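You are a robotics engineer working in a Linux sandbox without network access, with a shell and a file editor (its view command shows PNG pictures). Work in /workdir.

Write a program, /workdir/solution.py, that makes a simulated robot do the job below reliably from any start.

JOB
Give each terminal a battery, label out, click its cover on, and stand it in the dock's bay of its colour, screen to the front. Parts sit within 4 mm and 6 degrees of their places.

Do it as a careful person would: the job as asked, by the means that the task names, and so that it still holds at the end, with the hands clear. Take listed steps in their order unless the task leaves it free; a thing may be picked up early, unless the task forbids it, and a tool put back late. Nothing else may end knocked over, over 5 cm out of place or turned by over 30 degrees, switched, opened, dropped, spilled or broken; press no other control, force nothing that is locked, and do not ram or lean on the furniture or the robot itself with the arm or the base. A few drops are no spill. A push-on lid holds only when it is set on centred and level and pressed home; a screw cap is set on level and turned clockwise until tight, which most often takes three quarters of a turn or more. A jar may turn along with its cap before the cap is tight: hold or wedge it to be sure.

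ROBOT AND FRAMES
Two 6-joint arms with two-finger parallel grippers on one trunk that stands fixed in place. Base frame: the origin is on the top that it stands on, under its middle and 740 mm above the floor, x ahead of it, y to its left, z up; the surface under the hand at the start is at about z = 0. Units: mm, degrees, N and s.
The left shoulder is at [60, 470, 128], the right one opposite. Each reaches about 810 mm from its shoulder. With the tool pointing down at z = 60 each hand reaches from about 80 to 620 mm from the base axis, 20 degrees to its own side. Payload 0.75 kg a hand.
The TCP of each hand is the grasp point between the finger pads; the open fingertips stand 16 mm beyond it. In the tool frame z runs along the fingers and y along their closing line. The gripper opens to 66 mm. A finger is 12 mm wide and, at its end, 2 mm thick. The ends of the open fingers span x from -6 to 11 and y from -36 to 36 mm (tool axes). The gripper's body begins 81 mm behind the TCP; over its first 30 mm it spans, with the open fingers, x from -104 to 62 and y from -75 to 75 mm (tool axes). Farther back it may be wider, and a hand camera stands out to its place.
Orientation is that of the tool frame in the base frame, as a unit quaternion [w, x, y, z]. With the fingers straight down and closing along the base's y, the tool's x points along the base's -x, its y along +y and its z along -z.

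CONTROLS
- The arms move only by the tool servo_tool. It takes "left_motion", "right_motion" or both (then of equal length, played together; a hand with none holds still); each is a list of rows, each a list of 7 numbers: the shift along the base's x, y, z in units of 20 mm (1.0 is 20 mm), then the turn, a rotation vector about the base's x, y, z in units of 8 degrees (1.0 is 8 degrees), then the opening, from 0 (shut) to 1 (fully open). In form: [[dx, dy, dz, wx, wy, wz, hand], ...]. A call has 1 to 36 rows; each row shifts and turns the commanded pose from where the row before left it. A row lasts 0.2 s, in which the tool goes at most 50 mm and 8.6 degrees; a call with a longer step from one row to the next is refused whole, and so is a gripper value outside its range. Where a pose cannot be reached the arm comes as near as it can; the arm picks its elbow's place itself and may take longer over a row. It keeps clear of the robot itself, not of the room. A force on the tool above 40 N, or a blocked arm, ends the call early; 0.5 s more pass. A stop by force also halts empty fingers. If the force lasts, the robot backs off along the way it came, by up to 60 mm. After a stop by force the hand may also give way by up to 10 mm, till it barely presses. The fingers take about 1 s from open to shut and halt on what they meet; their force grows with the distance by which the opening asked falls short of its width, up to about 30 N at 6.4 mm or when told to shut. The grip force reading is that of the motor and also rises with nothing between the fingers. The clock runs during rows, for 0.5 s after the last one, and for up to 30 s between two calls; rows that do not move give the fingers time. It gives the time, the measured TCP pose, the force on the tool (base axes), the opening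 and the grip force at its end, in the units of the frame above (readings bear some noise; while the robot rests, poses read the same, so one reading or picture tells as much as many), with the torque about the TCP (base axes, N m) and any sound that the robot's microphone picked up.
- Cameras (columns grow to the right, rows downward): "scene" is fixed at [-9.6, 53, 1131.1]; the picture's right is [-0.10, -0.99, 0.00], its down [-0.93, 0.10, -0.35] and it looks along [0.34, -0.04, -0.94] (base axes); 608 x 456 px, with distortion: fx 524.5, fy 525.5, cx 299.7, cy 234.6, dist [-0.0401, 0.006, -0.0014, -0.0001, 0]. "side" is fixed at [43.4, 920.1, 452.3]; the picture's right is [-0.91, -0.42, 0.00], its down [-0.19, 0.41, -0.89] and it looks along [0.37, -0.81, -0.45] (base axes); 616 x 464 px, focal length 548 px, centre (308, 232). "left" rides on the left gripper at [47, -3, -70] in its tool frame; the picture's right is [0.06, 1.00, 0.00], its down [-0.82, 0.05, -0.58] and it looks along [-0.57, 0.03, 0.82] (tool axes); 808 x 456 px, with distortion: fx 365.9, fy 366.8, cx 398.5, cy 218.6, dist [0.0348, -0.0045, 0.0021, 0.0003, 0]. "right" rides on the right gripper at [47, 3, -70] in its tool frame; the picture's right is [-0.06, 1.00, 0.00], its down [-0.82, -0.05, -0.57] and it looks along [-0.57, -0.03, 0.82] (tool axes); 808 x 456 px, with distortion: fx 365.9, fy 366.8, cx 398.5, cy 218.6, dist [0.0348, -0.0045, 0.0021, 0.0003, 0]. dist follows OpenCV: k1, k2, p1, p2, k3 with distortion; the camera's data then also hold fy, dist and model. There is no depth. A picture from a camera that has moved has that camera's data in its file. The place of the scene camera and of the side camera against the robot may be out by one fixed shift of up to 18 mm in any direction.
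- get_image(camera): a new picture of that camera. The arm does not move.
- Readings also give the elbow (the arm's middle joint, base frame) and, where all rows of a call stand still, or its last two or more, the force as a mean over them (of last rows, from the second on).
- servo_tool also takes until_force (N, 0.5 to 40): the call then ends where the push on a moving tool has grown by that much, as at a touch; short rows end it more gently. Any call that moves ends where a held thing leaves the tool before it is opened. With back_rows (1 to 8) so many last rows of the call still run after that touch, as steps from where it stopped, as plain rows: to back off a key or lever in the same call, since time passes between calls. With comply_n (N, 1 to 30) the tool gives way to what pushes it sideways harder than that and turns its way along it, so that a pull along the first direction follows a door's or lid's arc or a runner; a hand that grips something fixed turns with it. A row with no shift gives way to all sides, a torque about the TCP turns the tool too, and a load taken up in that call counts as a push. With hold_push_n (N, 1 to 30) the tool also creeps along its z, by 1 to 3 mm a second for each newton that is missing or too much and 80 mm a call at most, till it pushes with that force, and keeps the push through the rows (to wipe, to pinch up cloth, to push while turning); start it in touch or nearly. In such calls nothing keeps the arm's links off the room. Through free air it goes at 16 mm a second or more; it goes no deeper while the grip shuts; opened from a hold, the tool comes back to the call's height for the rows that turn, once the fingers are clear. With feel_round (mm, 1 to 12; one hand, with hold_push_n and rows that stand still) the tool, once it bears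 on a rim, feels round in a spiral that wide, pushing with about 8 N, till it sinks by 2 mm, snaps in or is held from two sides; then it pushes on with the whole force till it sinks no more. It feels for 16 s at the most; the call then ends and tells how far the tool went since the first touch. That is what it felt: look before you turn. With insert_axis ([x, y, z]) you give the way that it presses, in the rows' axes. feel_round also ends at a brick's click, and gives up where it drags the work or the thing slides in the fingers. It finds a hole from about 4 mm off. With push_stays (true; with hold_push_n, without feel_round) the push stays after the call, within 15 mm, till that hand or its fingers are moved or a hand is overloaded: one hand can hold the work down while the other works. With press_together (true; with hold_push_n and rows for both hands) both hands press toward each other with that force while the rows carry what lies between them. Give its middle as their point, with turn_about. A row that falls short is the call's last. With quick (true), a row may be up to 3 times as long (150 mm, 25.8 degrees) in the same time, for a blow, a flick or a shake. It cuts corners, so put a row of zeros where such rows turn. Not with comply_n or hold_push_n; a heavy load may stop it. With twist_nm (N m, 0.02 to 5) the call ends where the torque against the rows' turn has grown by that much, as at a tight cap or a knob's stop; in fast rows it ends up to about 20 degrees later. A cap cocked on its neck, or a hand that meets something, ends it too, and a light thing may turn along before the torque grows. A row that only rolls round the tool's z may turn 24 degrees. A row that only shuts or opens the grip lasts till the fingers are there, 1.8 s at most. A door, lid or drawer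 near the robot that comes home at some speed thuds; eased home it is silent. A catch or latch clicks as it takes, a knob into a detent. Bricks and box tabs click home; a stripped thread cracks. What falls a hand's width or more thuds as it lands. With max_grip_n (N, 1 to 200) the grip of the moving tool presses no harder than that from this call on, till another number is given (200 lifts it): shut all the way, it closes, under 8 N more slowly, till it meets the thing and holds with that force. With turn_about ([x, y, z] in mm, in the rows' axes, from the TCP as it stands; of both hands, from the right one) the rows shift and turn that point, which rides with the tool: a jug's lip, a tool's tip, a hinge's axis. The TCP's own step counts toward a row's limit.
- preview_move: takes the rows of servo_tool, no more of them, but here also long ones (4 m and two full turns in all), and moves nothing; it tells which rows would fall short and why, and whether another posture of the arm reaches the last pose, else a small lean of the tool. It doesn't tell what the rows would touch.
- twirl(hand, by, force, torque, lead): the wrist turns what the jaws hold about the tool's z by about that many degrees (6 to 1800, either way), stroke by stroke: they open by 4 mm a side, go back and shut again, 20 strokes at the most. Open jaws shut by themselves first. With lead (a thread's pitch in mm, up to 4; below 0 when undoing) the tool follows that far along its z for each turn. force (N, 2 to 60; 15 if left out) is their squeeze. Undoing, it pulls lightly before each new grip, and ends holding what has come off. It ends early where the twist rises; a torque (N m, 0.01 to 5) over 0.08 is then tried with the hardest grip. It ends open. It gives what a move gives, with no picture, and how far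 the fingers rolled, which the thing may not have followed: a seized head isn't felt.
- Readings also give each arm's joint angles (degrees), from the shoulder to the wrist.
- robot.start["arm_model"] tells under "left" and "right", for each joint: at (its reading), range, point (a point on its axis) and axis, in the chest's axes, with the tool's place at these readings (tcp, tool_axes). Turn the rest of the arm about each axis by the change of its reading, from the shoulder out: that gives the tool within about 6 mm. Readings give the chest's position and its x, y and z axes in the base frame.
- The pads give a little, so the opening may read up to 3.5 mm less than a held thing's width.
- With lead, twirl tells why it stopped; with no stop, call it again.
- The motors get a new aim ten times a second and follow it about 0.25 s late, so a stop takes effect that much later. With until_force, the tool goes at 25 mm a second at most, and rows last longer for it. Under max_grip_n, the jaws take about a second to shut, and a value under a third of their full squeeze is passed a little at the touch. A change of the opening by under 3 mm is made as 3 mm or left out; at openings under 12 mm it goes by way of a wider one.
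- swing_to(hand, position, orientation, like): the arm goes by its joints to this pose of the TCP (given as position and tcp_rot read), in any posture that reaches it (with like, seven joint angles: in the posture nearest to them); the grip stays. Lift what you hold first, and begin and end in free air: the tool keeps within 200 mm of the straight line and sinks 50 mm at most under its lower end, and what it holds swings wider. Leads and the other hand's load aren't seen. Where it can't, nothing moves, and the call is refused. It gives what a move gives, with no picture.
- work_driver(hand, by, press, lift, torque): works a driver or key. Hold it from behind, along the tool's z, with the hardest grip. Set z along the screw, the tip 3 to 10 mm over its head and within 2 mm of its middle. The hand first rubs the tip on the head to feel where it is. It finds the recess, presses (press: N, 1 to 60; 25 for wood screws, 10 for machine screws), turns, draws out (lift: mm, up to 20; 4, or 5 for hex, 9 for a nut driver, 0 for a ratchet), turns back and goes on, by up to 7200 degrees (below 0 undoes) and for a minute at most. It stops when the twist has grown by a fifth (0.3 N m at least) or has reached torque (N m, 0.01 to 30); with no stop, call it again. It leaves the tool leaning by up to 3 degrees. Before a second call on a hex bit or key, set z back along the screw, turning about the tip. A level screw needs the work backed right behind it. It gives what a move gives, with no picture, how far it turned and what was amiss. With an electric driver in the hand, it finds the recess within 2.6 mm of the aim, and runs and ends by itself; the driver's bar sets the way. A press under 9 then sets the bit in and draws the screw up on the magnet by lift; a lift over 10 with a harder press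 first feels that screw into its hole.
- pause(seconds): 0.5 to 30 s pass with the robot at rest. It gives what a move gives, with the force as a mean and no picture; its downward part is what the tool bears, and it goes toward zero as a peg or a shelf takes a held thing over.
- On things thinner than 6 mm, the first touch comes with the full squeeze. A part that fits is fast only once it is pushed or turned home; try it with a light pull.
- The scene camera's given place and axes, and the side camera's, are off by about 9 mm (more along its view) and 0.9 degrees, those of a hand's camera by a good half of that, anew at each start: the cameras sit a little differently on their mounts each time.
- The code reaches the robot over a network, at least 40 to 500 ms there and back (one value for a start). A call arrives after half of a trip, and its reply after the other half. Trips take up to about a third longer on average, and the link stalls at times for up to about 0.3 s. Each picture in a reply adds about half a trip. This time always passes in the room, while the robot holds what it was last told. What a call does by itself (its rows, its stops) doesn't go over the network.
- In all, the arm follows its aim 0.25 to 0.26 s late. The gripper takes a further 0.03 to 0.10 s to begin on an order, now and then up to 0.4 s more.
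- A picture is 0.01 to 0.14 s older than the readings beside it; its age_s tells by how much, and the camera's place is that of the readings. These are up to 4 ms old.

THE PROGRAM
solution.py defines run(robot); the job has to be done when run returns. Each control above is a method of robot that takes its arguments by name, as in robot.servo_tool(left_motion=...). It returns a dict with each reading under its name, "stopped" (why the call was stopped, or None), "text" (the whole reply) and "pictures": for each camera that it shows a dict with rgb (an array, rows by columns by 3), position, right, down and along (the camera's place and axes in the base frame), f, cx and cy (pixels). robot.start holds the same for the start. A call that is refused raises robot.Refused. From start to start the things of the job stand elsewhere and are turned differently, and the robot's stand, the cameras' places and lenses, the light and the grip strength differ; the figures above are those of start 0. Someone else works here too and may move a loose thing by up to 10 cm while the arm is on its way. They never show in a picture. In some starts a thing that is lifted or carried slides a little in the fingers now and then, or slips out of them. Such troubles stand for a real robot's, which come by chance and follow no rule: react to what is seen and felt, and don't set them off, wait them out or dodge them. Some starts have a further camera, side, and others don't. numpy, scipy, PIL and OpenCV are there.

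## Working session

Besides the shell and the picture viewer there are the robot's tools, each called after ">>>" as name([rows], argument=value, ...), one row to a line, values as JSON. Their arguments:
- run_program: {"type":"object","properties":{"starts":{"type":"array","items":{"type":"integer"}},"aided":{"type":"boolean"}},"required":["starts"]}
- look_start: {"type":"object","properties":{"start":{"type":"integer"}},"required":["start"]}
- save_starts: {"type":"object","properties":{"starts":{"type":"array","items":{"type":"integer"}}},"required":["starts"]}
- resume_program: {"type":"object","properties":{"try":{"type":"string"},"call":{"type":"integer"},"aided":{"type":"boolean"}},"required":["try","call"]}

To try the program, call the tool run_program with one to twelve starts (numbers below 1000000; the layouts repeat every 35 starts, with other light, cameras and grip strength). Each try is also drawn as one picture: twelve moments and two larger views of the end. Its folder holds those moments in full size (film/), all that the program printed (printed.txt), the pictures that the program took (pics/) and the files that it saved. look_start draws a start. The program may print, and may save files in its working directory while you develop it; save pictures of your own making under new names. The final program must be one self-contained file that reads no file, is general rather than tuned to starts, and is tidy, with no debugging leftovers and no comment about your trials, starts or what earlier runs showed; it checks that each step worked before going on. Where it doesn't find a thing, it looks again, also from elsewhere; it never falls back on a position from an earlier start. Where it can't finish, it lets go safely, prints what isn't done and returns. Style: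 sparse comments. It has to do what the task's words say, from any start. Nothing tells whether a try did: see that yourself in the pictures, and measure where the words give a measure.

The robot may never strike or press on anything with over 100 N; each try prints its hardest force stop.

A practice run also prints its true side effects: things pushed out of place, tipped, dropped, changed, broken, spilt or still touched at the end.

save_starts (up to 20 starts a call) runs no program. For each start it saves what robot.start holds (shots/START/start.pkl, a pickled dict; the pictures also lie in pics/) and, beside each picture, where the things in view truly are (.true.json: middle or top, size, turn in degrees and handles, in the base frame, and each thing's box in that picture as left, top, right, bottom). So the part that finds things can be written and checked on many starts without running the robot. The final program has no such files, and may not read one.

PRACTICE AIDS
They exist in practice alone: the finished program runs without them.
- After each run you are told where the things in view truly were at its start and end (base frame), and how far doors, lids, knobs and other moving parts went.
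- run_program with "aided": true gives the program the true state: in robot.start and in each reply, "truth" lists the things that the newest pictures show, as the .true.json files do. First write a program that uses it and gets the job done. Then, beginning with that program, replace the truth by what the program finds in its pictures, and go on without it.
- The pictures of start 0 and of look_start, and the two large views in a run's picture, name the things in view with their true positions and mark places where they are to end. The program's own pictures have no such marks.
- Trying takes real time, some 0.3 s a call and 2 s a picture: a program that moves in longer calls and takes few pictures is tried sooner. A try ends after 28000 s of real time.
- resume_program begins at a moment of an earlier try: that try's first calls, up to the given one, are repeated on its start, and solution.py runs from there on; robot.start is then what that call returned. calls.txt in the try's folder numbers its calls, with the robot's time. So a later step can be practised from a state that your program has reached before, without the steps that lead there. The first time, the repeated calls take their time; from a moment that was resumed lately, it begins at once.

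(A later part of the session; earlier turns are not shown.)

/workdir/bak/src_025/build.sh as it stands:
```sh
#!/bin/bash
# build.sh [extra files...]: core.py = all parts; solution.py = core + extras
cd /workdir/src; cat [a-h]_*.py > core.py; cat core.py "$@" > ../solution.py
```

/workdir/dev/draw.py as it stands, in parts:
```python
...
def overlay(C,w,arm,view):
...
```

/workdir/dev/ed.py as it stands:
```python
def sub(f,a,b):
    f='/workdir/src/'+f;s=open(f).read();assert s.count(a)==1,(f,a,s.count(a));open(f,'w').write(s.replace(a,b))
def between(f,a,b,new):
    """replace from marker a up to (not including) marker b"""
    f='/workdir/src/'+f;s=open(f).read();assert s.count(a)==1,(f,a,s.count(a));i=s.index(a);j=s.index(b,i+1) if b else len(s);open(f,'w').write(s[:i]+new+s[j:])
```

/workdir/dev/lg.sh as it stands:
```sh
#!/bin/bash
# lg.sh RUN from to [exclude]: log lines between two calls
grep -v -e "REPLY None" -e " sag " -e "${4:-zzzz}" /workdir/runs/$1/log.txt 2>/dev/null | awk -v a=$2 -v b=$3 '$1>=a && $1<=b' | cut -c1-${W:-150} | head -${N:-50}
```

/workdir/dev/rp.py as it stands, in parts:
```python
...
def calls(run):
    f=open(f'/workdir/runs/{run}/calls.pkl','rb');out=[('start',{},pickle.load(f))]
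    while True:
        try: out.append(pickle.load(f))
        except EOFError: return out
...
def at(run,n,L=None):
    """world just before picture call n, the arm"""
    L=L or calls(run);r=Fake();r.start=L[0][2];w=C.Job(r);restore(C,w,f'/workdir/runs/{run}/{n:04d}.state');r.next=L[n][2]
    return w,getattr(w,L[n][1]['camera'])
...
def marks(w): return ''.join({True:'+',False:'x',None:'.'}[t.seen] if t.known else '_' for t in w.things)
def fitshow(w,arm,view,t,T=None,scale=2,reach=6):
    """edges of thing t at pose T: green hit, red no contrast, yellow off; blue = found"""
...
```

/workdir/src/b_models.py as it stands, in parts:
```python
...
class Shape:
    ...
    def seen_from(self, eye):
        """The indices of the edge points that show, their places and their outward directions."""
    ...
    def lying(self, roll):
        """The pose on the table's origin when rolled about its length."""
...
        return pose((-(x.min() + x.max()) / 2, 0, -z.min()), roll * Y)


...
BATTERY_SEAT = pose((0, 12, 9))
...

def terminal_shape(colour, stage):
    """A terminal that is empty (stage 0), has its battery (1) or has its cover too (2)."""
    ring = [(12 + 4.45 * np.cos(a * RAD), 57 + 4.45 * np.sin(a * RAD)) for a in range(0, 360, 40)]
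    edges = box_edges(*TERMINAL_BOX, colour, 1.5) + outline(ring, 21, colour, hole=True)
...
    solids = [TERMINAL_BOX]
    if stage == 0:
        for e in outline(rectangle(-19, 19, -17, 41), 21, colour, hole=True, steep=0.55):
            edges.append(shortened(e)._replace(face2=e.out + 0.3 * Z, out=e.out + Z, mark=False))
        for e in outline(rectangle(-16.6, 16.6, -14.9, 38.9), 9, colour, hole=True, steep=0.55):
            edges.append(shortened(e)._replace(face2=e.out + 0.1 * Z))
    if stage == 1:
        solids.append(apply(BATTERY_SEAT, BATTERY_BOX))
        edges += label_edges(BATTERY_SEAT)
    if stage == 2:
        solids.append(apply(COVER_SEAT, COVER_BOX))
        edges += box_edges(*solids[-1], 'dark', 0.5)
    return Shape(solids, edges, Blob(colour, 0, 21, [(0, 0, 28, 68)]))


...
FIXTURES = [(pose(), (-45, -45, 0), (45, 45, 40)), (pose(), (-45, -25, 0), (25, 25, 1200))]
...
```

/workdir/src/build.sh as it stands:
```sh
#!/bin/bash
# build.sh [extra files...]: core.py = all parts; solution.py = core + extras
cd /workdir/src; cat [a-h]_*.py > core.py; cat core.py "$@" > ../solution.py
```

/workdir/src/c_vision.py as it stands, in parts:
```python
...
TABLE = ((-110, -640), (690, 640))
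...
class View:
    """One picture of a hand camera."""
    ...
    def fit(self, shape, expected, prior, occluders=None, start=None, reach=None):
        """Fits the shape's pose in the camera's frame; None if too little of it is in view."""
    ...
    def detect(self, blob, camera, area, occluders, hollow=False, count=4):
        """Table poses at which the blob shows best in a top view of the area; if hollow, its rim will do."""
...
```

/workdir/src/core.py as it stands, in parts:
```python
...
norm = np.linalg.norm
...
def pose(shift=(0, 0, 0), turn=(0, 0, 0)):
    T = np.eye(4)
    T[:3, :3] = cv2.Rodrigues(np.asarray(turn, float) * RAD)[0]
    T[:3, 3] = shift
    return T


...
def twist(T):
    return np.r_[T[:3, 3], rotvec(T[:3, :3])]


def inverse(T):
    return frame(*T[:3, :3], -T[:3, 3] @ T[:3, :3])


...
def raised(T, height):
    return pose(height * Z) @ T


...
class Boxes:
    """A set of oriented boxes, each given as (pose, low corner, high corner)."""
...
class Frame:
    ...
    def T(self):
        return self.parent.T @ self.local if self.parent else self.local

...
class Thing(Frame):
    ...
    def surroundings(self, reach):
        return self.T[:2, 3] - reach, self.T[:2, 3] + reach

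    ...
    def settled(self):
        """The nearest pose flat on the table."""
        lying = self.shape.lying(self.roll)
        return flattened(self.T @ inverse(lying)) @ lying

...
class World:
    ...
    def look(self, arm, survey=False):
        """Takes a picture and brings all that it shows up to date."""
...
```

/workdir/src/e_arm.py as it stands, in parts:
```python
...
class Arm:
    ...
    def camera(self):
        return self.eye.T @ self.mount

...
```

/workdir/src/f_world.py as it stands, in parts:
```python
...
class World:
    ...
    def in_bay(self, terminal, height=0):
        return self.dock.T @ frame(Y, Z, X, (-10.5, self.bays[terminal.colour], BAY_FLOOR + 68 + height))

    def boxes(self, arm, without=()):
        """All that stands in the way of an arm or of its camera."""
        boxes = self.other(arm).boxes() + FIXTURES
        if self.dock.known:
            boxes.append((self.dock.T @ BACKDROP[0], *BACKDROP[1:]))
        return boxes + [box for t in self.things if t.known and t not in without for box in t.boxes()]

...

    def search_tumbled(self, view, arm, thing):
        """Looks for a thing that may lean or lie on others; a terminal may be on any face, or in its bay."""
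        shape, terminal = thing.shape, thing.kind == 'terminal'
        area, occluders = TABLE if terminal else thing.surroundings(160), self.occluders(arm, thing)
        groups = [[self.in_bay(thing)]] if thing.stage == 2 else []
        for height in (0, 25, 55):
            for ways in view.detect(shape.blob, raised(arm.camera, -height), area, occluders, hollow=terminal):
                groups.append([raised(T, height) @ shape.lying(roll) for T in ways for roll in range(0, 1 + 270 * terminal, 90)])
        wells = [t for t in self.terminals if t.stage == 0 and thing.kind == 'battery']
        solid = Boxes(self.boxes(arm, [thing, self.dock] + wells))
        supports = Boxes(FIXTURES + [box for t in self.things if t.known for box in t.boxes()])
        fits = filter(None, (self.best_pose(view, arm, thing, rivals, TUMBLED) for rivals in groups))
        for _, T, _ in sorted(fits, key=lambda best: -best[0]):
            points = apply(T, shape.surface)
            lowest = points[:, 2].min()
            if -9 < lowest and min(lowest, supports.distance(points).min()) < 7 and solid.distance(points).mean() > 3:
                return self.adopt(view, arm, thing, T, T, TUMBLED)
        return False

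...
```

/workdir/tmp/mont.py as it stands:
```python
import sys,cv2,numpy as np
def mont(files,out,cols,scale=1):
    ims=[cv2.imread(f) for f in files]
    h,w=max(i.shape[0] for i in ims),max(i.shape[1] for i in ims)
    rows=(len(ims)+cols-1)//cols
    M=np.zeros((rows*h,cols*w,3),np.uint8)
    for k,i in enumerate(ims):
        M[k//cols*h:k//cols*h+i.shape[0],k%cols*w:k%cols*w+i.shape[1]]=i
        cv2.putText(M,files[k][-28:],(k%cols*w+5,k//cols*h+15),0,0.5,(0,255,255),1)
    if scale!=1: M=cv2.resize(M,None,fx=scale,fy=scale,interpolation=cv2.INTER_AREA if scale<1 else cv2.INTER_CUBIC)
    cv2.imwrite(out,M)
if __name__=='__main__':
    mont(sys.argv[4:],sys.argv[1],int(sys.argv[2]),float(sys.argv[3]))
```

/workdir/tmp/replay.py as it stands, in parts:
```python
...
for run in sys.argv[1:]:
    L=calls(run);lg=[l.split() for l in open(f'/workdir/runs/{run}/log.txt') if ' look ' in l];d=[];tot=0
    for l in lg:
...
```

```bash
cd /workdir; for r in 0 1 2 3 7 13 16 22 25 29 36 69; do echo "== $r"; grep -e SLIP -e "left the tool" -e " found " runs/025_start$r/log.txt | awk '/SLIP/{printf "\n%s %s %s z=%s", $1,$3,$4,($3=="battery"||$3=="cover")?$7:$8; c=0; next} /left the tool/{printf "\n%s natural", $1; c=0; next} c++<1{printf " -> %s %s %s", $3,$(NF-1),$NF}' | sed 's/terminal //' | tr '\n' ';'; echo; done 2>&1 | cut -c1-330; dev/lg.sh 025_start22 100 714 "align\|look\|held\|clasp\|lowered" | cut -c1-125 | head -48
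```

```text
== 0
;98 cover 0 z=42.8 -> cover 0 False;186 green z=175.2 -> green 270 True;210 green z=61.7 -> green 270 True;240 green z=96.3 -> green 270 True;1158 natural -> yellow 0 False
== 1
;109 green z=160.3 -> green 180 False;191 battery 0 z=46.8 -> battery 0 True;213 battery 0 z=88.9 -> battery 0 False;253 cover 0 z=-121.9 -> cover 0 False
== 2
;114 green z=127.9 -> green 0 False;137 green z=118.7 -> green 180 False;318 battery 0 z=23.2 -> battery 0 True;478 blue z=208.1 -> blue 0 True
== 3
;199 red z=34.4 -> red 0 False;236 battery 0 z=50.1 -> battery 0 False;350 red z=-121. -> red 0 False;437 red z=168.2 -> red 90 True
== 7
;251 red z=70.6 -> red 0 False;294 red z=146. -> red 180 True;370 blue z=64.8 -> blue 0 False;462 blue z=72.2 -> blue 0 False
== 13
;166 natural -> red 0 False;187 natural -> red 0 False;386 cover 0 z=-260.2 -> cover 0 False;436 blue z=111.8 -> blue 180 False;495 blue z=-174.9 -> blue 180 False;573 blue z=-184.4 -> blue 270 True;721 natural -> yellow 0 False
== 16
;41 battery 0 z=43.1 -> battery 0 False;170 green z=-106.3 -> green 0 True;393 cover 0 z=59.7 -> cover 0 False;556 cover 0 z=30.2
== 22
 -> green 0 False;70 battery 0 z=21.8;213 battery 0 z=205.8;291 battery 0 z=-206.6 -> battery 0 False;437 battery 0 z=-117.3 -> battery 0 False
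== 25
;57 battery 0 z=45.7 -> battery 0 True;80 battery 0 z=53.6 -> battery 0 False;229 red z=37.5 -> red 0 False;354 red z=155.7 -> red 270 True
== 29
;203 cover 0 z=-244.2 -> cover 0 False;248 red z=60.1 -> red 0 False;323 yellow z=26.6 -> yellow 0 False;569 blue z=-157.5 -> blue 0 True
== 36
;167 red z=31.4 -> red 0 False;236 battery 0 z=41.7 -> battery 0 False;337 red z=160.5 -> red 90 True;364 red z=208.1 -> red 90 True
== 69
;59 natural -> battery 0 False;251 green z=77.2 -> green 0 False;343 red z=53.1 -> red 0 False;633 blue z=158.6 -> blue 0 False;744 blue z=95. -> blue 0 False
120 pick battery right [ 443.9 -390.7    0.     0.    -0.   -58.9] [ -0.   -3.   26.  127.3 127.3   0. ]
203 REPLY stopped in row 2 (right hand): the force on the tool passed its limit at 40 N (the readings are from after the stop
203 SETBACK the right arm was stopped
213 SLIP battery 0 [223.7 -85.9 205.8   3.2  15.8 156.5]
215 SETBACK slip
270 pick battery right [  11.7 -138.7   -0.1   -0.    -0.    14.4] [   0.     3.    26.   127.3 -127.3   -0. ]
291 SLIP battery 0 [ 180.8 -206.6   58.9   -0.1   -0.4   -5.8]
293 SETBACK slip
301 found battery [ 179.8 -207.9    0.    -0.    -0.    -6.6] 0 False
352 pick battery right [ 179.7 -207.9    0.    -0.    -0.    -6.8] [ -0.   -3.   26.  127.3 127.3   0. ]
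433 SETBACK the battery does not go on the green terminal
437 SLIP battery 0 [ 204.8 -117.3  181.     5.4   17.5  139.4]
439 SETBACK slip
446 found battery [ 193.7 -131.8    0.1   -0.1   -0.5  139.2] 0 False
496 pick battery right [ 193.8 -131.9    0.    -0.    -0.   139.2] [ -0.   -3.   26.  127.3 127.3   0. ]
563 REPLY stopped in row 4 (right hand): the force on the tool passed its limit at 40 N (the readings are from after the stop
563 SETBACK the right arm was stopped
616 put battery [ 310. -330.    0.    0.    0.   90.]
625 pick battery right [ 308.2 -329.7    0.2    0.     0.    90.4] [ -0.   -3.   26.  127.3 127.3   0. ]
701 SETBACK the battery does not go on the green terminal
714 Traceback (most recent call last):
```

```bash
cd /workdir; tail -5 runs/025_start22/log.txt | cut -c1-150; dev/lg.sh 025_start22 70 92 | cut -c1-100;  ./py tmp/mont.py tmp/m.png 2 0.7 runs/025_start22/00{77,80,82,85}.jpg 2>&1 | tail -1; ls runs/025_start22 | grep "00[78].*jpg" | tr '\n' ' '
```

```text
  File "solution.py", line 446, in fit
    visible = len(index) / len(shape.seen_from(inverse(M)[:3, 3])[0])
              ~~~~~~~~~~~^~~~~~~~~~~~~~~~~~~~~~~~~~~~~~~~~~~~~~~~~~~~
ZeroDivisionError: division by zero

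70 look r +..+.+...+... 0.1s
70   align [-0.3 -0.3  2. ] 0.1
70 SLIP battery 0 [206.3   0.3  21.8   0.   -0.2  29.9]
72 SETBACK slip
78 look l +..x._.+.++++ 0.9s
80 look l ++.x+_...++.. 0.9s
83 look r ++.+._....... 0.8s
85 look r ++.x+_...++.. 0.8s
88 look l ++..+_....... 0.7s
91 look r +...._+..+... 0.7s
AttributeError: 'NoneType' object has no attribute 'shape'
0007.jpg 0070.jpg 0078.jpg 0080.jpg 0083.jpg 0085.jpg 0088.jpg 
```

```bash
cd /workdir; cat > tmp/why.py <<'E'
from rp import *
# why.py RUN:n ... : the searches in these pictures
tp=C.World.try_pose
def try_pose(s,view,arm,thing,T,sigma):
    r=tp(s,view,arm,thing,T,sigma)
    if r[0]>.45 or '-a' in sys.argv: print('    ',thing.name,'T' if sigma is C.TUMBLED else 'F',C.twist(T),'-> %.2f'%r[0],C.twist(r[1]))
    return r
C.World.try_pose=try_pose;ims=[]
for a in sys.argv[1:]:
    if a[0]=='-': continue
    run,n=a.split(':');w,arm=at(run,int(n));v=w.look(arm,True);print(a,marks(w));ims.append(cv2.resize(overlay(C,w,arm,v),None,fx=.8,fy=.8))
ims+=[ims[0]*0]*(len(ims)%2)
cv2.imwrite('/workdir/tmp/m.png',np.vstack([np.hstack(ims[i:i+2]) for i in range(0,len(ims),2)]))
E
./py tmp/why.py 025_start22:{78,83} -a 2>&1 | head -40
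```

```text
     green terminal F [213.3 -13.7   0.    0.    0.   30. ] -> 0.57 [211.6 -10.6  -0.    0.1   0.   29.9]
     green terminal F [ 213.3  -13.7    0.    -0.    -0.  -150. ] -> 0.33 [ 211.6  -10.8   -0.1   -0.     0.1 -150.1]
     green terminal F [250.7 -79.    0.    0.    0.   30. ] -> 0.07 [247.  -72.1   0.1   0.    0.   30. ]
     green terminal F [ 250.7  -79.     0.    -0.    -0.  -150. ] -> 0.04 [ 253.6  -82.9    0.1   -0.     0.  -149.5]
     battery T [ 327.1 -103.    25.     0.     0.    90. ] -> 0.00 [ 327.1 -103.    25.     0.     0.    90. ]
     battery T [ 289.1 -103.    25.    -0.    -0.   -90. ] -> 0.26 [288.1 -98.6  27.8   3.4  -1.2 -89.9]
     battery T [324.4 -81.7  25.    0.    0.   90. ] -> 0.58 [310.2 -68.2  62.1 -16.1  -5.7  84.9]
     battery T [286.4 -81.7  25.   -0.   -0.  -90. ] -> 0.37 [268.6 -56.2  63.2  12.6 -13.6 -89.6]
     battery T [217.9  58.5  25.    0.    0.  120. ] -> 0.36 [219.4  59.    8.7   1.2  -3.7 118.9]
     battery T [185.   39.5  25.    0.    0.  -60. ] -> 0.43 [179.8  40.   35.9 -16.6  11.4 -59.9]
     battery T [181.6  27.2  25.    0.    0.   30. ] -> 0.42 [182.4  33.5  37.    7.2  -5.5  31.6]
     battery T [ 162.6   60.1   25.    -0.    -0.  -150. ] -> 0.35 [ 162.6   61.9   31.8   -0.9   -2.3 -152.3]
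     battery T [308.4 -76.3  55.    0.    0.   90. ] -> 0.52 [297.  -56.2  76.6  -1.5  -3.9  91. ]
     battery T [270.4 -76.3  55.   -0.   -0.  -90. ] -> 0.29 [261.2 -56.1  73.3  11.3  -4.1 -87.5]
     battery T [213.3  66.6  55.    0.    0.  130. ] -> 0.34 [218.1  61.7  30.4  -3.1  -6.  120.5]
     battery T [184.2  42.1  55.    0.    0.  -50. ] -> 0.44 [181.   39.9  36.  -13.2   6.9 -59.2]
     battery T [223.2 -16.2  55.    0.    0.  120. ] -> 0.36 [220.8  -6.1  77.5 -12.1   4.7 121.6]
     battery T [190.3 -35.2  55.    0.    0.  -60. ] -> 0.38 [189.7 -25.9  75.9  -1.7 -11.9 -57.4]
     battery T [249.9  -0.2  55.    0.    0.  120. ] -> 0.41 [242.1   9.9  81.   -6.7   7.5 120.6]
     battery T [217.  -19.2  55.    0.    0.  -60. ] -> 0.39 [213.1 -12.4  76.5  -4.7 -11.2 -58.8]
025_start22:78 +..x._.+.++++
     battery T [199.2 -10.8  25.    0.    0.  120. ] -> 0.13 [198.8 -16.7  46.1   3.6  -3.6 120.6]
     battery T [166.3 -29.8  25.    0.    0.  -60. ] -> 0.06 [165.3 -30.4  41.5   5.1  -1.3 -59.9]
     battery T [321.8 -97.7  25.    0.    0.   90. ] -> 0.27 [ 285.5 -101.1   88.4    2.6    1.5   90.6]
     battery T [283.8 -97.7  25.   -0.   -0.  -90. ] -> 0.34 [ 266.7 -100.8   64.9   14.   -14.4  -89.3]
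     battery T [184.6  18.2  25.    0.    0.  110. ] -> 0.43 [182.1   8.5  47.6   7.6  -0.1 120.6]
     battery T [148.9   5.2  25.    0.    0.  -70. ] -> 0.22 [152.3  -6.6  39.8   4.4  -4.3 -60.8]
     battery T [217.9  39.8  25.    0.    0.  120. ] -> 0.30 [218.   42.8  18.9   1.9   3.7 119.8]
     battery T [185.   20.8  25.    0.    0.  -60. ] -> 0.40 [185.4  24.2  21.1  -3.2   2.2 -59.7]
     battery T [ 305.8 -100.3   55.     0.     0.    90. ] -> 0.00 [ 305.8 -100.3   55.     0.     0.    90. ]
     battery T [ 267.8 -100.3   55.    -0.    -0.   -90. ] -> 0.35 [ 260.3 -101.    73.     8.8   -8.8  -89.7]
     battery T [187.3   2.2  55.    0.    0.  110. ] -> 0.43 [180.1  -2.   61.5  12.3  11.4 119.4]
     battery T [151.6 -10.8  55.    0.    0.  -70. ] -> 0.21 [151.2 -10.8  48.6   0.5  -0.5 -60.7]
     battery T [215.2  21.2  55.    0.    0.  120. ] -> 0.36 [211.1  27.8  40.9  13.7  11.7 122.1]
     battery T [182.3   2.2  55.    0.    0.  -60. ] -> 0.32 [181.9   0.9  58.   -0.7  -5.5 -61.7]
     battery T [196.6 -18.8  55.    0.    0.  120. ] -> 0.15 [196.6 -14.5  48.4   1.3  -1.  120.1]
     battery T [163.6 -37.8  55.    0.    0.  -60. ] -> 0.06 [165.  -37.1  50.2  -1.5   2.4 -59.9]
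025_start22:83 ++.+._.......
```

View /workdir/tmp/m.png

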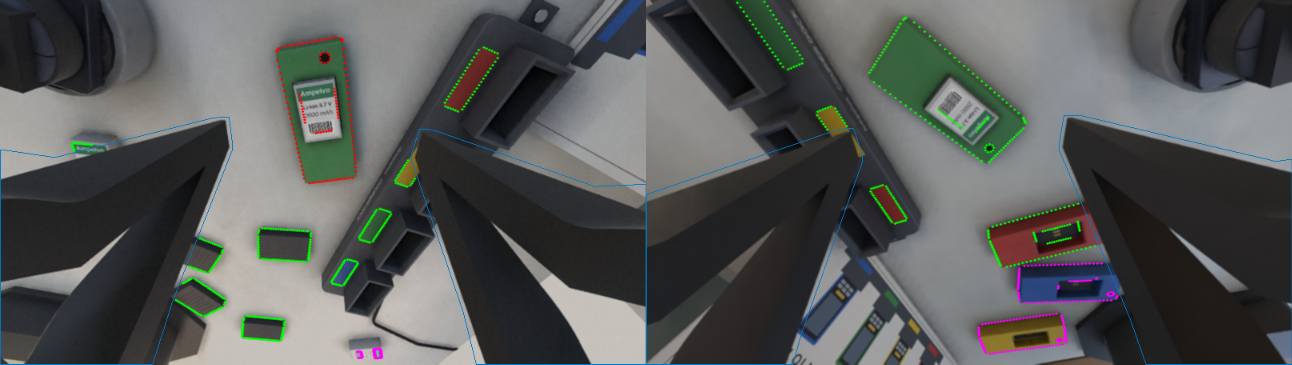

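```bash
cd /workdir; cat > tmp/e.py <<'E'
from ed import *
sub('c_vision.py','''        visible = len(index) / len(shape.seen_from(inverse(M)[:3, 3])[0])
''','''        visible = len(index) / max(len(shape.seen_from(inverse(M)[:3, 3])[0]), len(index))
''')
between('f_world.py','    def search_tumbled(','        fits = filter(','''    def search_tumbled(self, view, arm, thing):
        """Looks for a thing that may lean or lie on others; a terminal may be on any face, or in its bay."""
        shape, occluders = thing.shape, self.occluders(arm, thing)
        wells = [t for t in self.terminals if t.stage == 0 and thing.kind == 'battery']
        if thing.kind == 'terminal':
            area, rolls = TABLE, (0, 90, 180, 270)
            groups = [[self.in_bay(thing)]] if thing.stage == 2 else []
        else:
            area, rolls = thing.surroundings(160), (0,)
            groups = [[t.T @ BATTERY_SEAT] for t in wells]
            groups += [[thing.settled() @ pose((x, y, 18))] for x, y in product((-14, 0, 14), repeat=2)]
        for height in (0, 25, 55):
            for ways in view.detect(shape.blob, raised(arm.camera, -height), area, occluders, hollow=len(rolls) > 1):
                groups.append([raised(T, height) @ shape.lying(roll) for T in ways for roll in rolls])
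        solid = Boxes(self.boxes(arm, [thing, self.dock] + wells))
        supports = Boxes([box for t in self.things if t is not thing for box in t.boxes()] + FIXTURES)
''')
E
./py tmp/e.py; src/build.sh; ./py tmp/why.py 025_start22:{78,83} 2>&1 | grep -v "> 0.[4-6]"
cat > tmp/nw.py <<'E'
from rp import *
import re
ims=[];fit=C.View.fit
for run in sys.argv[1:]:
    L=calls(run);last=None
    for l in open(f'/workdir/runs/{run}/log.txt'):
        m=re.match(r'(\d+) SETBACK the (.*) is not where',l)
        if not m: continue
        n=int(m[1]);w,arm=at(run,n,L);ts=[t for t in w.things if t.name==m[2] and t.known]
        t=min(ts,key=lambda t:np.linalg.norm((t.T-arm.T)[:3,3]));T0=t.T.copy();qs=[]
        def f(s,shape,exp,*a,**k):
            r=fit(s,shape,exp,*a,**k)
            if shape is t.shape and np.linalg.norm((arm.camera@exp-T0)[:3,3])<6: qs.append('%.2f/%.1f'%(r.quality,r.visible) if r else '-')
            return r
        C.View.fit=f;v=w.look(arm);C.View.fit=fit;print(run,n,t.name,t.stage,'held' if t.parent else t.roll,t.seen,qs[:3])
        if not t.seen and (last is None or np.linalg.norm((T0-last)[:3,3])>10):
            im=cv2.resize(fitshow(w,arm,v,t,T0,1),None,fx=.6,fy=.6);cv2.putText(im,f'{run[4:]} {n}',(4,16),0,.6,(0,255,255));ims.append(im);last=T0
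ims+=[ims[0]*0]*(-len(ims)%3)
cv2.imwrite('/workdir/tmp/m.png',np.vstack([np.hstack(ims[i:i+3]) for i in range(0,len(ims),3)]))
E
./py tmp/nw.py 025_start{0,2,13,22,36,69} 2>&1 | head -40
```

```text
     battery T [206.    0.    8.8   0.1  -0.2  29.8] -> 1.00 [205.    0.7   9.9   0.5   0.4  29.8]
     battery T [206.8   1.   18.    0.    0.   29.8] -> 1.00 [205.    0.7  10.    0.5   0.4  29.7]
025_start22:78 +..x.+.+.++++
     battery T [205.7   0.1   8.8   0.1  -0.2  29.9] -> 1.00 [205.    0.3   9.3  -0.7   0.2  29.8]
     battery T [206.8   1.   18.    0.    0.   29.8] -> 1.00 [205.    0.2   9.5  -0.8   0.3  29.8]
025_start22:83 ++.+.+.......
025_start0 482 battery 0 0 False ['0.00/1.0', '0.00/1.0']
025_start2 181 green terminal 2 180 True ['1.00/0.7']
025_start2 192 green terminal 2 180 True ['1.00/0.7']
025_start2 203 green terminal 2 180 True ['1.00/0.7']
025_start2 214 green terminal 2 180 True ['1.00/0.7']
025_start2 225 green terminal 2 180 True ['1.00/0.7']
025_start2 236 green terminal 2 180 True ['1.00/0.7']
025_start2 247 green terminal 2 180 True ['1.00/0.7']
025_start2 260 green terminal 2 180 True ['1.00/0.7']
025_start2 273 green terminal 2 180 True ['1.00/0.7']
025_start2 529 blue terminal 2 0 False ['0.26/0.6', '0.26/0.6']
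025_start2 592 blue terminal 2 180 True ['0.69/0.9']
025_start2 632 blue terminal 2 held False ['0.57/0.8', '0.58/0.8', '0.08/0.8']
025_start13 537 blue terminal 2 180 True ['1.00/0.7']
025_start13 588 blue terminal 2 270 False ['0.52/0.9', '0.54/0.9']
025_start22 27 green terminal 0 0 False ['0.00/0.6', '0.00/0.6']
025_start36 182 red terminal 0 0 False ['0.41/0.7', '0.41/0.7', '0.41/0.7']
025_start36 195 red terminal 0 0 False ['0.41/0.7', '0.41/0.7', '0.41/0.7']
025_start36 394 red terminal 2 0 False ['0.00/0.6', '0.00/0.6']
025_start69 131 green terminal 2 0 False ['0.58/0.5', '0.57/0.5']
025_start69 268 green terminal 2 0 False ['0.51/0.5', '0.53/0.5']
025_start69 281 green terminal 2 0 False ['0.50/0.5', '0.50/0.5']
025_start69 294 green terminal 2 0 True ['0.63/0.5']
025_start69 307 green terminal 2 0 False ['0.52/0.5', '0.52/0.5']
025_start69 320 green terminal 2 0 True ['0.65/0.5']
```

View /workdir/tmp/m.png

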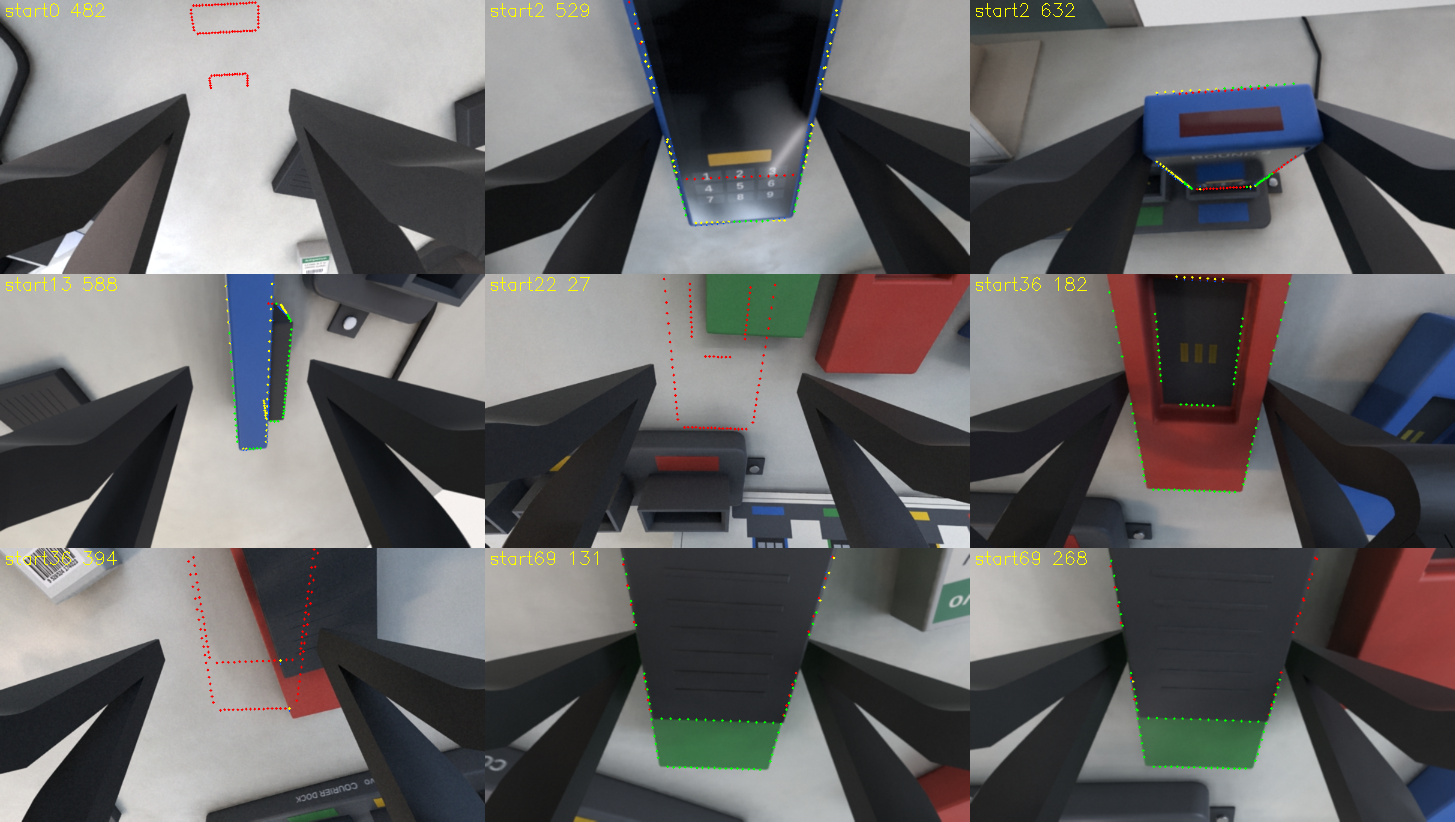

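```bash
cd /workdir; ls; ls src dev tmp | head -120; wc -l src/*.py
```

```text
bak
dev
pics
py
runs
shots
solution.py
src
start0
tmp
dev:
__pycache__
ba0.py
ba1.py
c0.py
draw.py
dry.py
ed.py
f0.py
fing.py
fr.py
lg.sh
plot.py
r0.py
rp.py
sb.sh
st.py
t_model.py
t_off.py
v0.py
x0.py
x1.py

src:
a_geometry.py
b_models.py
build.sh
c_vision.py
core.py
d_filter.py
dbg.py
e_arm.py
f_world.py
g_plan.py
h_job.py
x_drop.py
x_fric.py
x_one.py
x_press.py
x_prev.py
x_slip.py
x_survey.py

tmp:
007_start0.pkl
007_start0b.pkl
007_start0bb.pkl
007_start1.pkl
007_start1b.pkl
007_start1bb.pkl
007_start7.pkl
007_start7b.pkl
007_start7bb.pkl
a.png
b.png
e.py
foot.py
heard.py
m.png
m0.png
m1.png
m2.png
mont.py
nw.py
o_0_00.jpg
o_0_01.jpg
o_0_02.jpg
o_0_03.jpg
o_0_04.jpg
o_0_05.jpg
o_0_06.jpg
o_0_07.jpg
o_0_08.jpg
o_0_09.jpg
o_0_10.jpg
o_0_11.jpg
o_0_12.jpg
o_0_13.jpg
o_0_14.jpg
o_0_15.jpg
o_0_16.jpg
o_0_17.jpg
o_0_18.jpg
o_0_19.jpg
o_0_20.jpg
o_0_21.jpg
o_0_22.jpg
o_0_23.jpg
o_0_24.jpg
o_0_25.jpg
o_0_26.jpg
o_0_27.jpg
o_0_28.jpg
o_0_29.jpg
o_0_30.jpg
o_0_31.jpg
o_0_32.jpg
o_0_33.jpg
o_0_34.jpg
o_0_35.jpg
o_0_36.jpg
o_0_37.jpg
o_0_38.jpg
o_0_39.jpg
o_0_40.jpg
o_0_41.jpg
o_0_42.jpg
o_0_43.jpg
o_0_44.jpg
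o_0_45.jpg
o_0_46.jpg
o_0_47.jpg
o_0_48.jpg
o_0_49.jpg
o_0_50.jpg
o_0_51.jpg
o_0_52.jpg
o_0_53.jpg
o_0_54.jpg
o_0_55.jpg
   162 src/a_geometry.py
   143 src/b_models.py
   191 src/c_vision.py
  1603 src/core.py
    99 src/d_filter.py
    93 src/dbg.py
   186 src/e_arm.py
   200 src/f_world.py
   204 src/g_plan.py
   418 src/h_job.py
    23 src/x_drop.py
    29 src/x_fric.py
     8 src/x_one.py
    12 src/x_press.py
    19 src/x_prev.py
    42 src/x_slip.py
     6 src/x_survey.py
  3438 total
```

```bash
cd /workdir; cat src/a_geometry.py src/b_models.py
```

```text
"""Gives each terminal a battery and a cover and stands it in the dock's bay of its colour.

The hand cameras fit edge models of the things; a Kalman filter turns these fits into
the things' poses and the arms' reading errors. Units: mm, degrees, N.
"""
from collections import namedtuple
from itertools import product

import cv2
import numpy as np
from scipy.signal import fftconvolve
from scipy.spatial.transform import Rotation

RAD = np.pi / 180
X, Y, Z = np.eye(3)
norm = np.linalg.norm


# ---------------------------------------------------------------- geometry

def pose(shift=(0, 0, 0), turn=(0, 0, 0)):
    T = np.eye(4)
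    T[:3, :3] = cv2.Rodrigues(np.asarray(turn, float) * RAD)[0]
    T[:3, 3] = shift
    return T


def frame(x, y, z, origin=(0, 0, 0)):
    return np.r_[np.c_[x, y, z, origin], [[0, 0, 0, 1.0]]]


def rotvec(R):
    return Rotation.from_matrix(R).as_rotvec() / RAD


def twist(T):
    return np.r_[T[:3, 3], rotvec(T[:3, :3])]


def inverse(T):
    return frame(*T[:3, :3], -T[:3, 3] @ T[:3, :3])


def apply(T, points):
    return np.asarray(points, float) @ T[:3, :3].T + T[:3, 3]


def adjoint(T):
    """Maps a twist in the frame T to the same twist in the base frame."""
    A = np.zeros((6, 6))
    A[:3, :3] = A[3:, 3:] = T[:3, :3]
    A[:3, 3:] = np.cross(T[:3, 3], T[:3, :3].T).T * RAD
    return A


def raised(T, height):
    return pose(height * Z) @ T


def above(T, height):
    """T shifted along its most upright axis."""
    up = T[:3, np.abs(T[2, :3]).argmax()]
    return pose(height * np.sign(up[2]) * up) @ T


def flattened(T):
    return pose(T[:3, 3] * [1, 1, 0], np.arctan2(T[1, 0], T[0, 0]) / RAD * Z)


def unit(v):
    return v / np.maximum(norm(v, axis=-1, keepdims=True), 1e-9)


def dot(a, b):
    return (a * b).sum(-1)


def angle(a, b):
    return np.arccos(np.clip(dot(unit(a), unit(b)), -1, 1)) / RAD


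def wrap(degrees):
    return (degrees + 180) % 360 - 180


def box_points(low, high, step):
    return np.array(list(product(*(np.linspace(a, b, int((b - a) // step) + 2) for a, b in zip(low, high)))))


class Boxes:
    """A set of oriented boxes, each given as (pose, low corner, high corner)."""

    def __init__(self, boxes):
        self.inverse = np.array([inverse(T) for T, _, _ in boxes])
        self.low = np.array([low for _, low, _ in boxes], float)[:, None]
        self.high = np.array([high for _, _, high in boxes], float)[:, None]

    def local(self, points):
        return points @ self.inverse[:, :3, :3].transpose(0, 2, 1) + self.inverse[:, None, :3, 3]

    def distance(self, points):
        p = self.local(points)
        d = np.maximum(self.low - p, p - self.high)
        return (norm(np.maximum(d, 0), axis=2) + np.minimum(d.max(2), 0)).min(0)

    def hide(self, eye, points, margin):
        start = self.local(eye[None])
        ray = self.local(points) - start
        ray[np.abs(ray) < 1e-9] = 1e-9
        a, b = (self.low - margin - start) / ray, (self.high + margin - start) / ray
        enter, leave = np.minimum(a, b).max(2), np.maximum(a, b).min(2)
        return ((enter < leave) & (enter < 1) & (enter > 0)).any(0)


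# ---------------------------------------------------------------- kinematics

SIDES = {'left': 1, 'right': -1}
LINKS = (((0, 0, 0), Z), ((0, 0, 0), Y), ((59.55, 0, 300), Y), ((300, 0, 0), X), ((0, 0, 0), Y), ((0, 0, 0), X))
JOINT_ZERO = np.array([0, 0, 90, 0, 0, 0])
JOINT_LOW = np.array([-171, -100, 18, -171, 12, -171])
JOINT_HIGH = np.array([171, 66, 173, 171, 123, 171])
FLANGE = frame(-Z, Y, X, 199.8 * X)
DOWN = frame(-X, Y, -Z)


def shoulder(side):
    return np.array([60, 470 * side, 128.0])


def chain(origin, joints):
    """The frames of the six joints, then that of the tool."""
    frames = [pose(origin)]
    for (shift, axis), q in zip(LINKS, joints - JOINT_ZERO):
        frames.append(frames[-1] @ pose(shift, axis * q))
    return frames[1:] + [frames[-1] @ FLANGE]


def forward(origin, joints):
    return chain(origin, joints)[-1]


def solve(origin, T):
    """The joints for a tool pose, with the elbow up and the wrist bent."""
    R, wrist = np.split((T @ inverse(FLANGE))[:3], [3], axis=1)
    x, y, z = wrist[:, 0] - origin
    upper, fore, reach = np.hypot(59.55, 300), 300, norm([x, y, z])
    rise = np.arctan2(z, np.hypot(x, y))
    at_shoulder = np.arccos(np.clip((upper**2 + reach**2 - fore**2) / (2 * upper * reach), -1, 1))
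    at_wrist = np.arccos(np.clip((fore**2 + reach**2 - upper**2) / (2 * fore * reach), -1, 1))
    waist, slope = np.arctan2(y, x) / RAD, (at_wrist - rise) / RAD
    lean = 90 - (rise + at_shoulder + np.arctan2(59.55, 300)) / RAD
    M = (pose(turn=waist * Z) @ pose(turn=slope * Y))[:3, :3].T @ R
    bend = np.array([np.arctan2(M[1, 0], -M[2, 0]), np.arccos(np.clip(M[0, 0], -1, 1)), np.arctan2(M[0, 1], M[0, 2])])
    return np.r_[waist, lean, slope + 90 - lean, bend / RAD]


def over_table(side, azimuth, radius, height, pitch=0, roll=0):
    """A tool pose round the shoulder; azimuth counts toward the middle, pitch leans the fingers outward."""
    ring = pose(shoulder(side) * [1, 1, 0], -side * azimuth * Z) @ pose((radius, 0, height))
    return ring @ pose(turn=side * roll * Z) @ pose(turn=-pitch * Y) @ DOWN


# ---------------------------------------------------------------- models

COLOURS = ('red', 'yellow', 'green', 'blue')
FEATURES = COLOURS + ('vivid', 'dark', 'band')

# An edge is either the outline between two faces or a mark that shows while both face the camera.
# Its feature falls in the direction `out`; `steep` is how squarely the first face has to be seen.
Edge = namedtuple('Edge', 'start end face1 face2 out feature radius mark steep', defaults=(0, True, -1))
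# Rectangles (x, y, half width, half length) that a feature fills between two heights.
Blob = namedtuple('Blob', 'feature low high rects yaws ways', defaults=(range(0, 180, 10), (0, 180)))


def box_edges(low, high, feature, radius=0):
    corner = {-1: np.add(low, radius), 1: np.subtract(high, radius)}
    edges = []
    for (a, b, c), i, j in product(((X, Y, Z), (Y, Z, X), (Z, X, Y)), (-1, 1), (-1, 1)):
        base = corner[i] * b + corner[j] * c
        edges.append(Edge(base + corner[-1] * a, base + corner[1] * a, i * b, j * c, i * b + j * c,
                          feature, radius, False))
    return edges


def outline(points, z, feature, face=Z, hole=False, steep=0.25):
    """A flat mark with its corners given anticlockwise."""
    points = [np.r_[p, z] for p in points]
    return [Edge(a, b, face, face, unit(np.cross(b - a, Z)) * (-1 if hole else 1), feature, steep=steep)
            for a, b in zip(points, points[1:] + points[:1])]


def shortened(edge):
    inset = 0.18 * (edge.end - edge.start)
    return edge._replace(start=edge.start + inset, end=edge.end - inset)


def rectangle(x0, x1, y0, y1):
    return [(x0, y0), (x1, y0), (x1, y1), (x0, y1)]


class Shape:
    """Solid boxes, and points along the edges that show in a picture."""

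    def __init__(self, solids, edges, blob=None, step=3):
        self.solids, self.blob = solids, blob
        self.surface = np.vstack([box_points(low, high, 25) for low, high in solids])
        self.body = Boxes([(pose(), *solid) for solid in solids])
        rows = []
        for e in edges:
            span = np.subtract(e.end, e.start)
            count = int(np.clip(norm(span) // step, 1, 24))
            rows += [(e.start + span * (i + 1) / (count + 1), span / count, e.face1, e.face2, e.out,
                      FEATURES.index(e.feature), e.radius, e.mark, e.steep) for i in range(count)]
        (self.points, self.along, self.face1, self.face2, self.out,
         self.feature, self.radius, self.mark, self.steep) = map(np.array, zip(*rows))

    def seen_from(self, eye):
        """The indices of the edge points that show, their places and their outward directions."""
        ray = unit(eye - self.points)
        a, b = dot(self.face1, ray), dot(self.face2, ray)
        shows = np.flatnonzero(np.where(self.mark, np.minimum(a, b) > 0, a * b < 0) & (a > self.steep))
        if len(self.solids) > 1:
            shows = shows[~self.body.hide(eye, self.points[shows], -2)]
        out = unit(np.cross(self.along[shows], ray[shows]))
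        out *= np.sign(dot(out, self.out[shows]))[:, None]
        return shows, self.points[shows] + out * self.radius[shows, None], out

    def lying(self, roll):
        """The pose on the table's origin when rolled about its length."""
        x, _, z = apply(pose(turn=roll * Y), self.surface).T
        return pose((-(x.min() + x.max()) / 2, 0, -z.min()), roll * Y)


# Origins lie under the middle of a thing as it lies at first; y points to its top end.
BATTERY_SEAT = pose((0, 12, 9))
COVER_SEAT = pose((0, 12, 21))
BATTERY_BOX = ((-18, -28, 0), (18, 28, 18))
COVER_BOX = ((-22.85, -33.35, 0), (22.85, 33.35, 11.6))
TERMINAL_BOX = ((-27.9, -67.7, 0), (27.9, 67.7, 21))
BAYS = (135, 45, -45, -135)
BAY_RIM, BAY_FLOOR = 54.5, 24


def label_edges(seat):
    y, z = seat[1:3, 3]
    return (outline(rectangle(-15.85, 15.85, y + 12.9, y + 24.8), z + 18, 'green')
            + outline(rectangle(-11.35, 10.15, y - 17.8, y - 9.2), z + 18, 'dark')[1:])


def terminal_shape(colour, stage):
    """A terminal that is empty (stage 0), has its battery (1) or has its cover too (2)."""
    ring = [(12 + 4.45 * np.cos(a * RAD), 57 + 4.45 * np.sin(a * RAD)) for a in range(0, 360, 40)]
    edges = box_edges(*TERMINAL_BOX, colour, 1.5) + outline(ring, 21, colour, hole=True)
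    edges += outline(rectangle(-12.9, 12.9, -24.05, -16.85), 0, 'yellow', face=-Z, steep=0.68)
    solids = [TERMINAL_BOX]
    if stage == 0:
        for e in outline(rectangle(-19, 19, -17, 41), 21, colour, hole=True, steep=0.55):
            edges.append(shortened(e)._replace(face2=e.out + 0.3 * Z, out=e.out + Z, mark=False))
        for e in outline(rectangle(-16.6, 16.6, -14.9, 38.9), 9, colour, hole=True, steep=0.55):
            edges.append(shortened(e)._replace(face2=e.out + 0.1 * Z))
    if stage == 1:
        solids.append(apply(BATTERY_SEAT, BATTERY_BOX))
        edges += label_edges(BATTERY_SEAT)
    if stage == 2:
        solids.append(apply(COVER_SEAT, COVER_BOX))
        edges += box_edges(*solids[-1], 'dark', 0.5)
    return Shape(solids, edges, Blob(colour, 0, 21, [(0, 0, 28, 68)]))


def dock_shape():
    """Its origin lies on the table under the middle of the row of bays; x points away from the front."""
    body = ((-50, -185, 0), (34, 185, BAY_FLOOR))
    edges = [e for y in BAYS for e in outline(rectangle(-40.15, -21.85, y - 26.1, y + 26.1), BAY_FLOOR - 0.2, 'vivid')]
    sockets = [((-17, y - 34.75, 0), (17, y + 34.75, BAY_RIM)) for y in BAYS]
    patches = Blob('vivid', BAY_FLOOR, BAY_FLOOR, [(-31, y, 9, 26) for y in BAYS], range(-45, 46, 3), [0])
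    return Shape([body] + sockets, edges, patches)


def finger_shape(gap):
    edges = []
    for s in (1, -1):
        outer, base, tip, inner, root = np.array(
            [(8.46, 2.77, 15), (16.55, 19.7, -25), (8.3, 0, 16.2), (-1.5, 0, 16.2), (-18.07, 4.45, -30)]
        ) * [1, s, 1] + s * gap / 2 * Y
        for a, b, out in ((outer, base, X + Z), (tip, inner, Z - s * Y), (inner, root, -X - s * Y)):
            edges.append(Edge(a, b, X - Z, X - Z, out, 'dark'))
    return Shape([((0, 0, 0), (0, 0, 0))], edges, step=1.5)


BATTERY = Shape([BATTERY_BOX], label_edges(pose()), Blob('band', 18, 18, [(0, 19, 16, 6)]), step=1.5)
COVER = Shape([COVER_BOX], box_edges(*COVER_BOX, 'dark', 0.5), Blob('dark', 0, 12, [(0, 0, 23, 33)], ways=[0]))

# The pole between the arms and the arms' feet.
FIXTURES = [(pose(), (-45, -45, 0), (45, 45, 40)), (pose(), (-45, -25, 0), (25, 25, 1200))]
for foot in (pose(shoulder(side) * [1, 1, 0]) for side in SIDES.values()):
    FIXTURES += [(foot, (-200, -50, 0), (0, 50, 45)), (foot, (-38, -38, 0), (38, 38, 170))]
    FIXTURES += [(foot @ pose(turn=yaw * Z), (-r, -0.41 * r, 0), (r, 0.41 * r, height))
                 for r, height in ((102, 12), (62, 80)) for yaw in (0, 45, 90, 135)]
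# Whatever stands behind the dock on its left, in the dock's frame: a board that leans back.
BACKDROP = (pose((40, 0, 0), 27 * Y), (0, 40, 0), (150, 680, 305))
# The gripper without its fingers, in the tool frame.
GRIPPER = (((-104, -75, -111), (62, 75, -81)), ((-104, -45, -170), (45, 45, -111)),
           ((30, -24, -105), (78, 24, -60)), ((-25, -25, -230), (25, 25, -170)))
```

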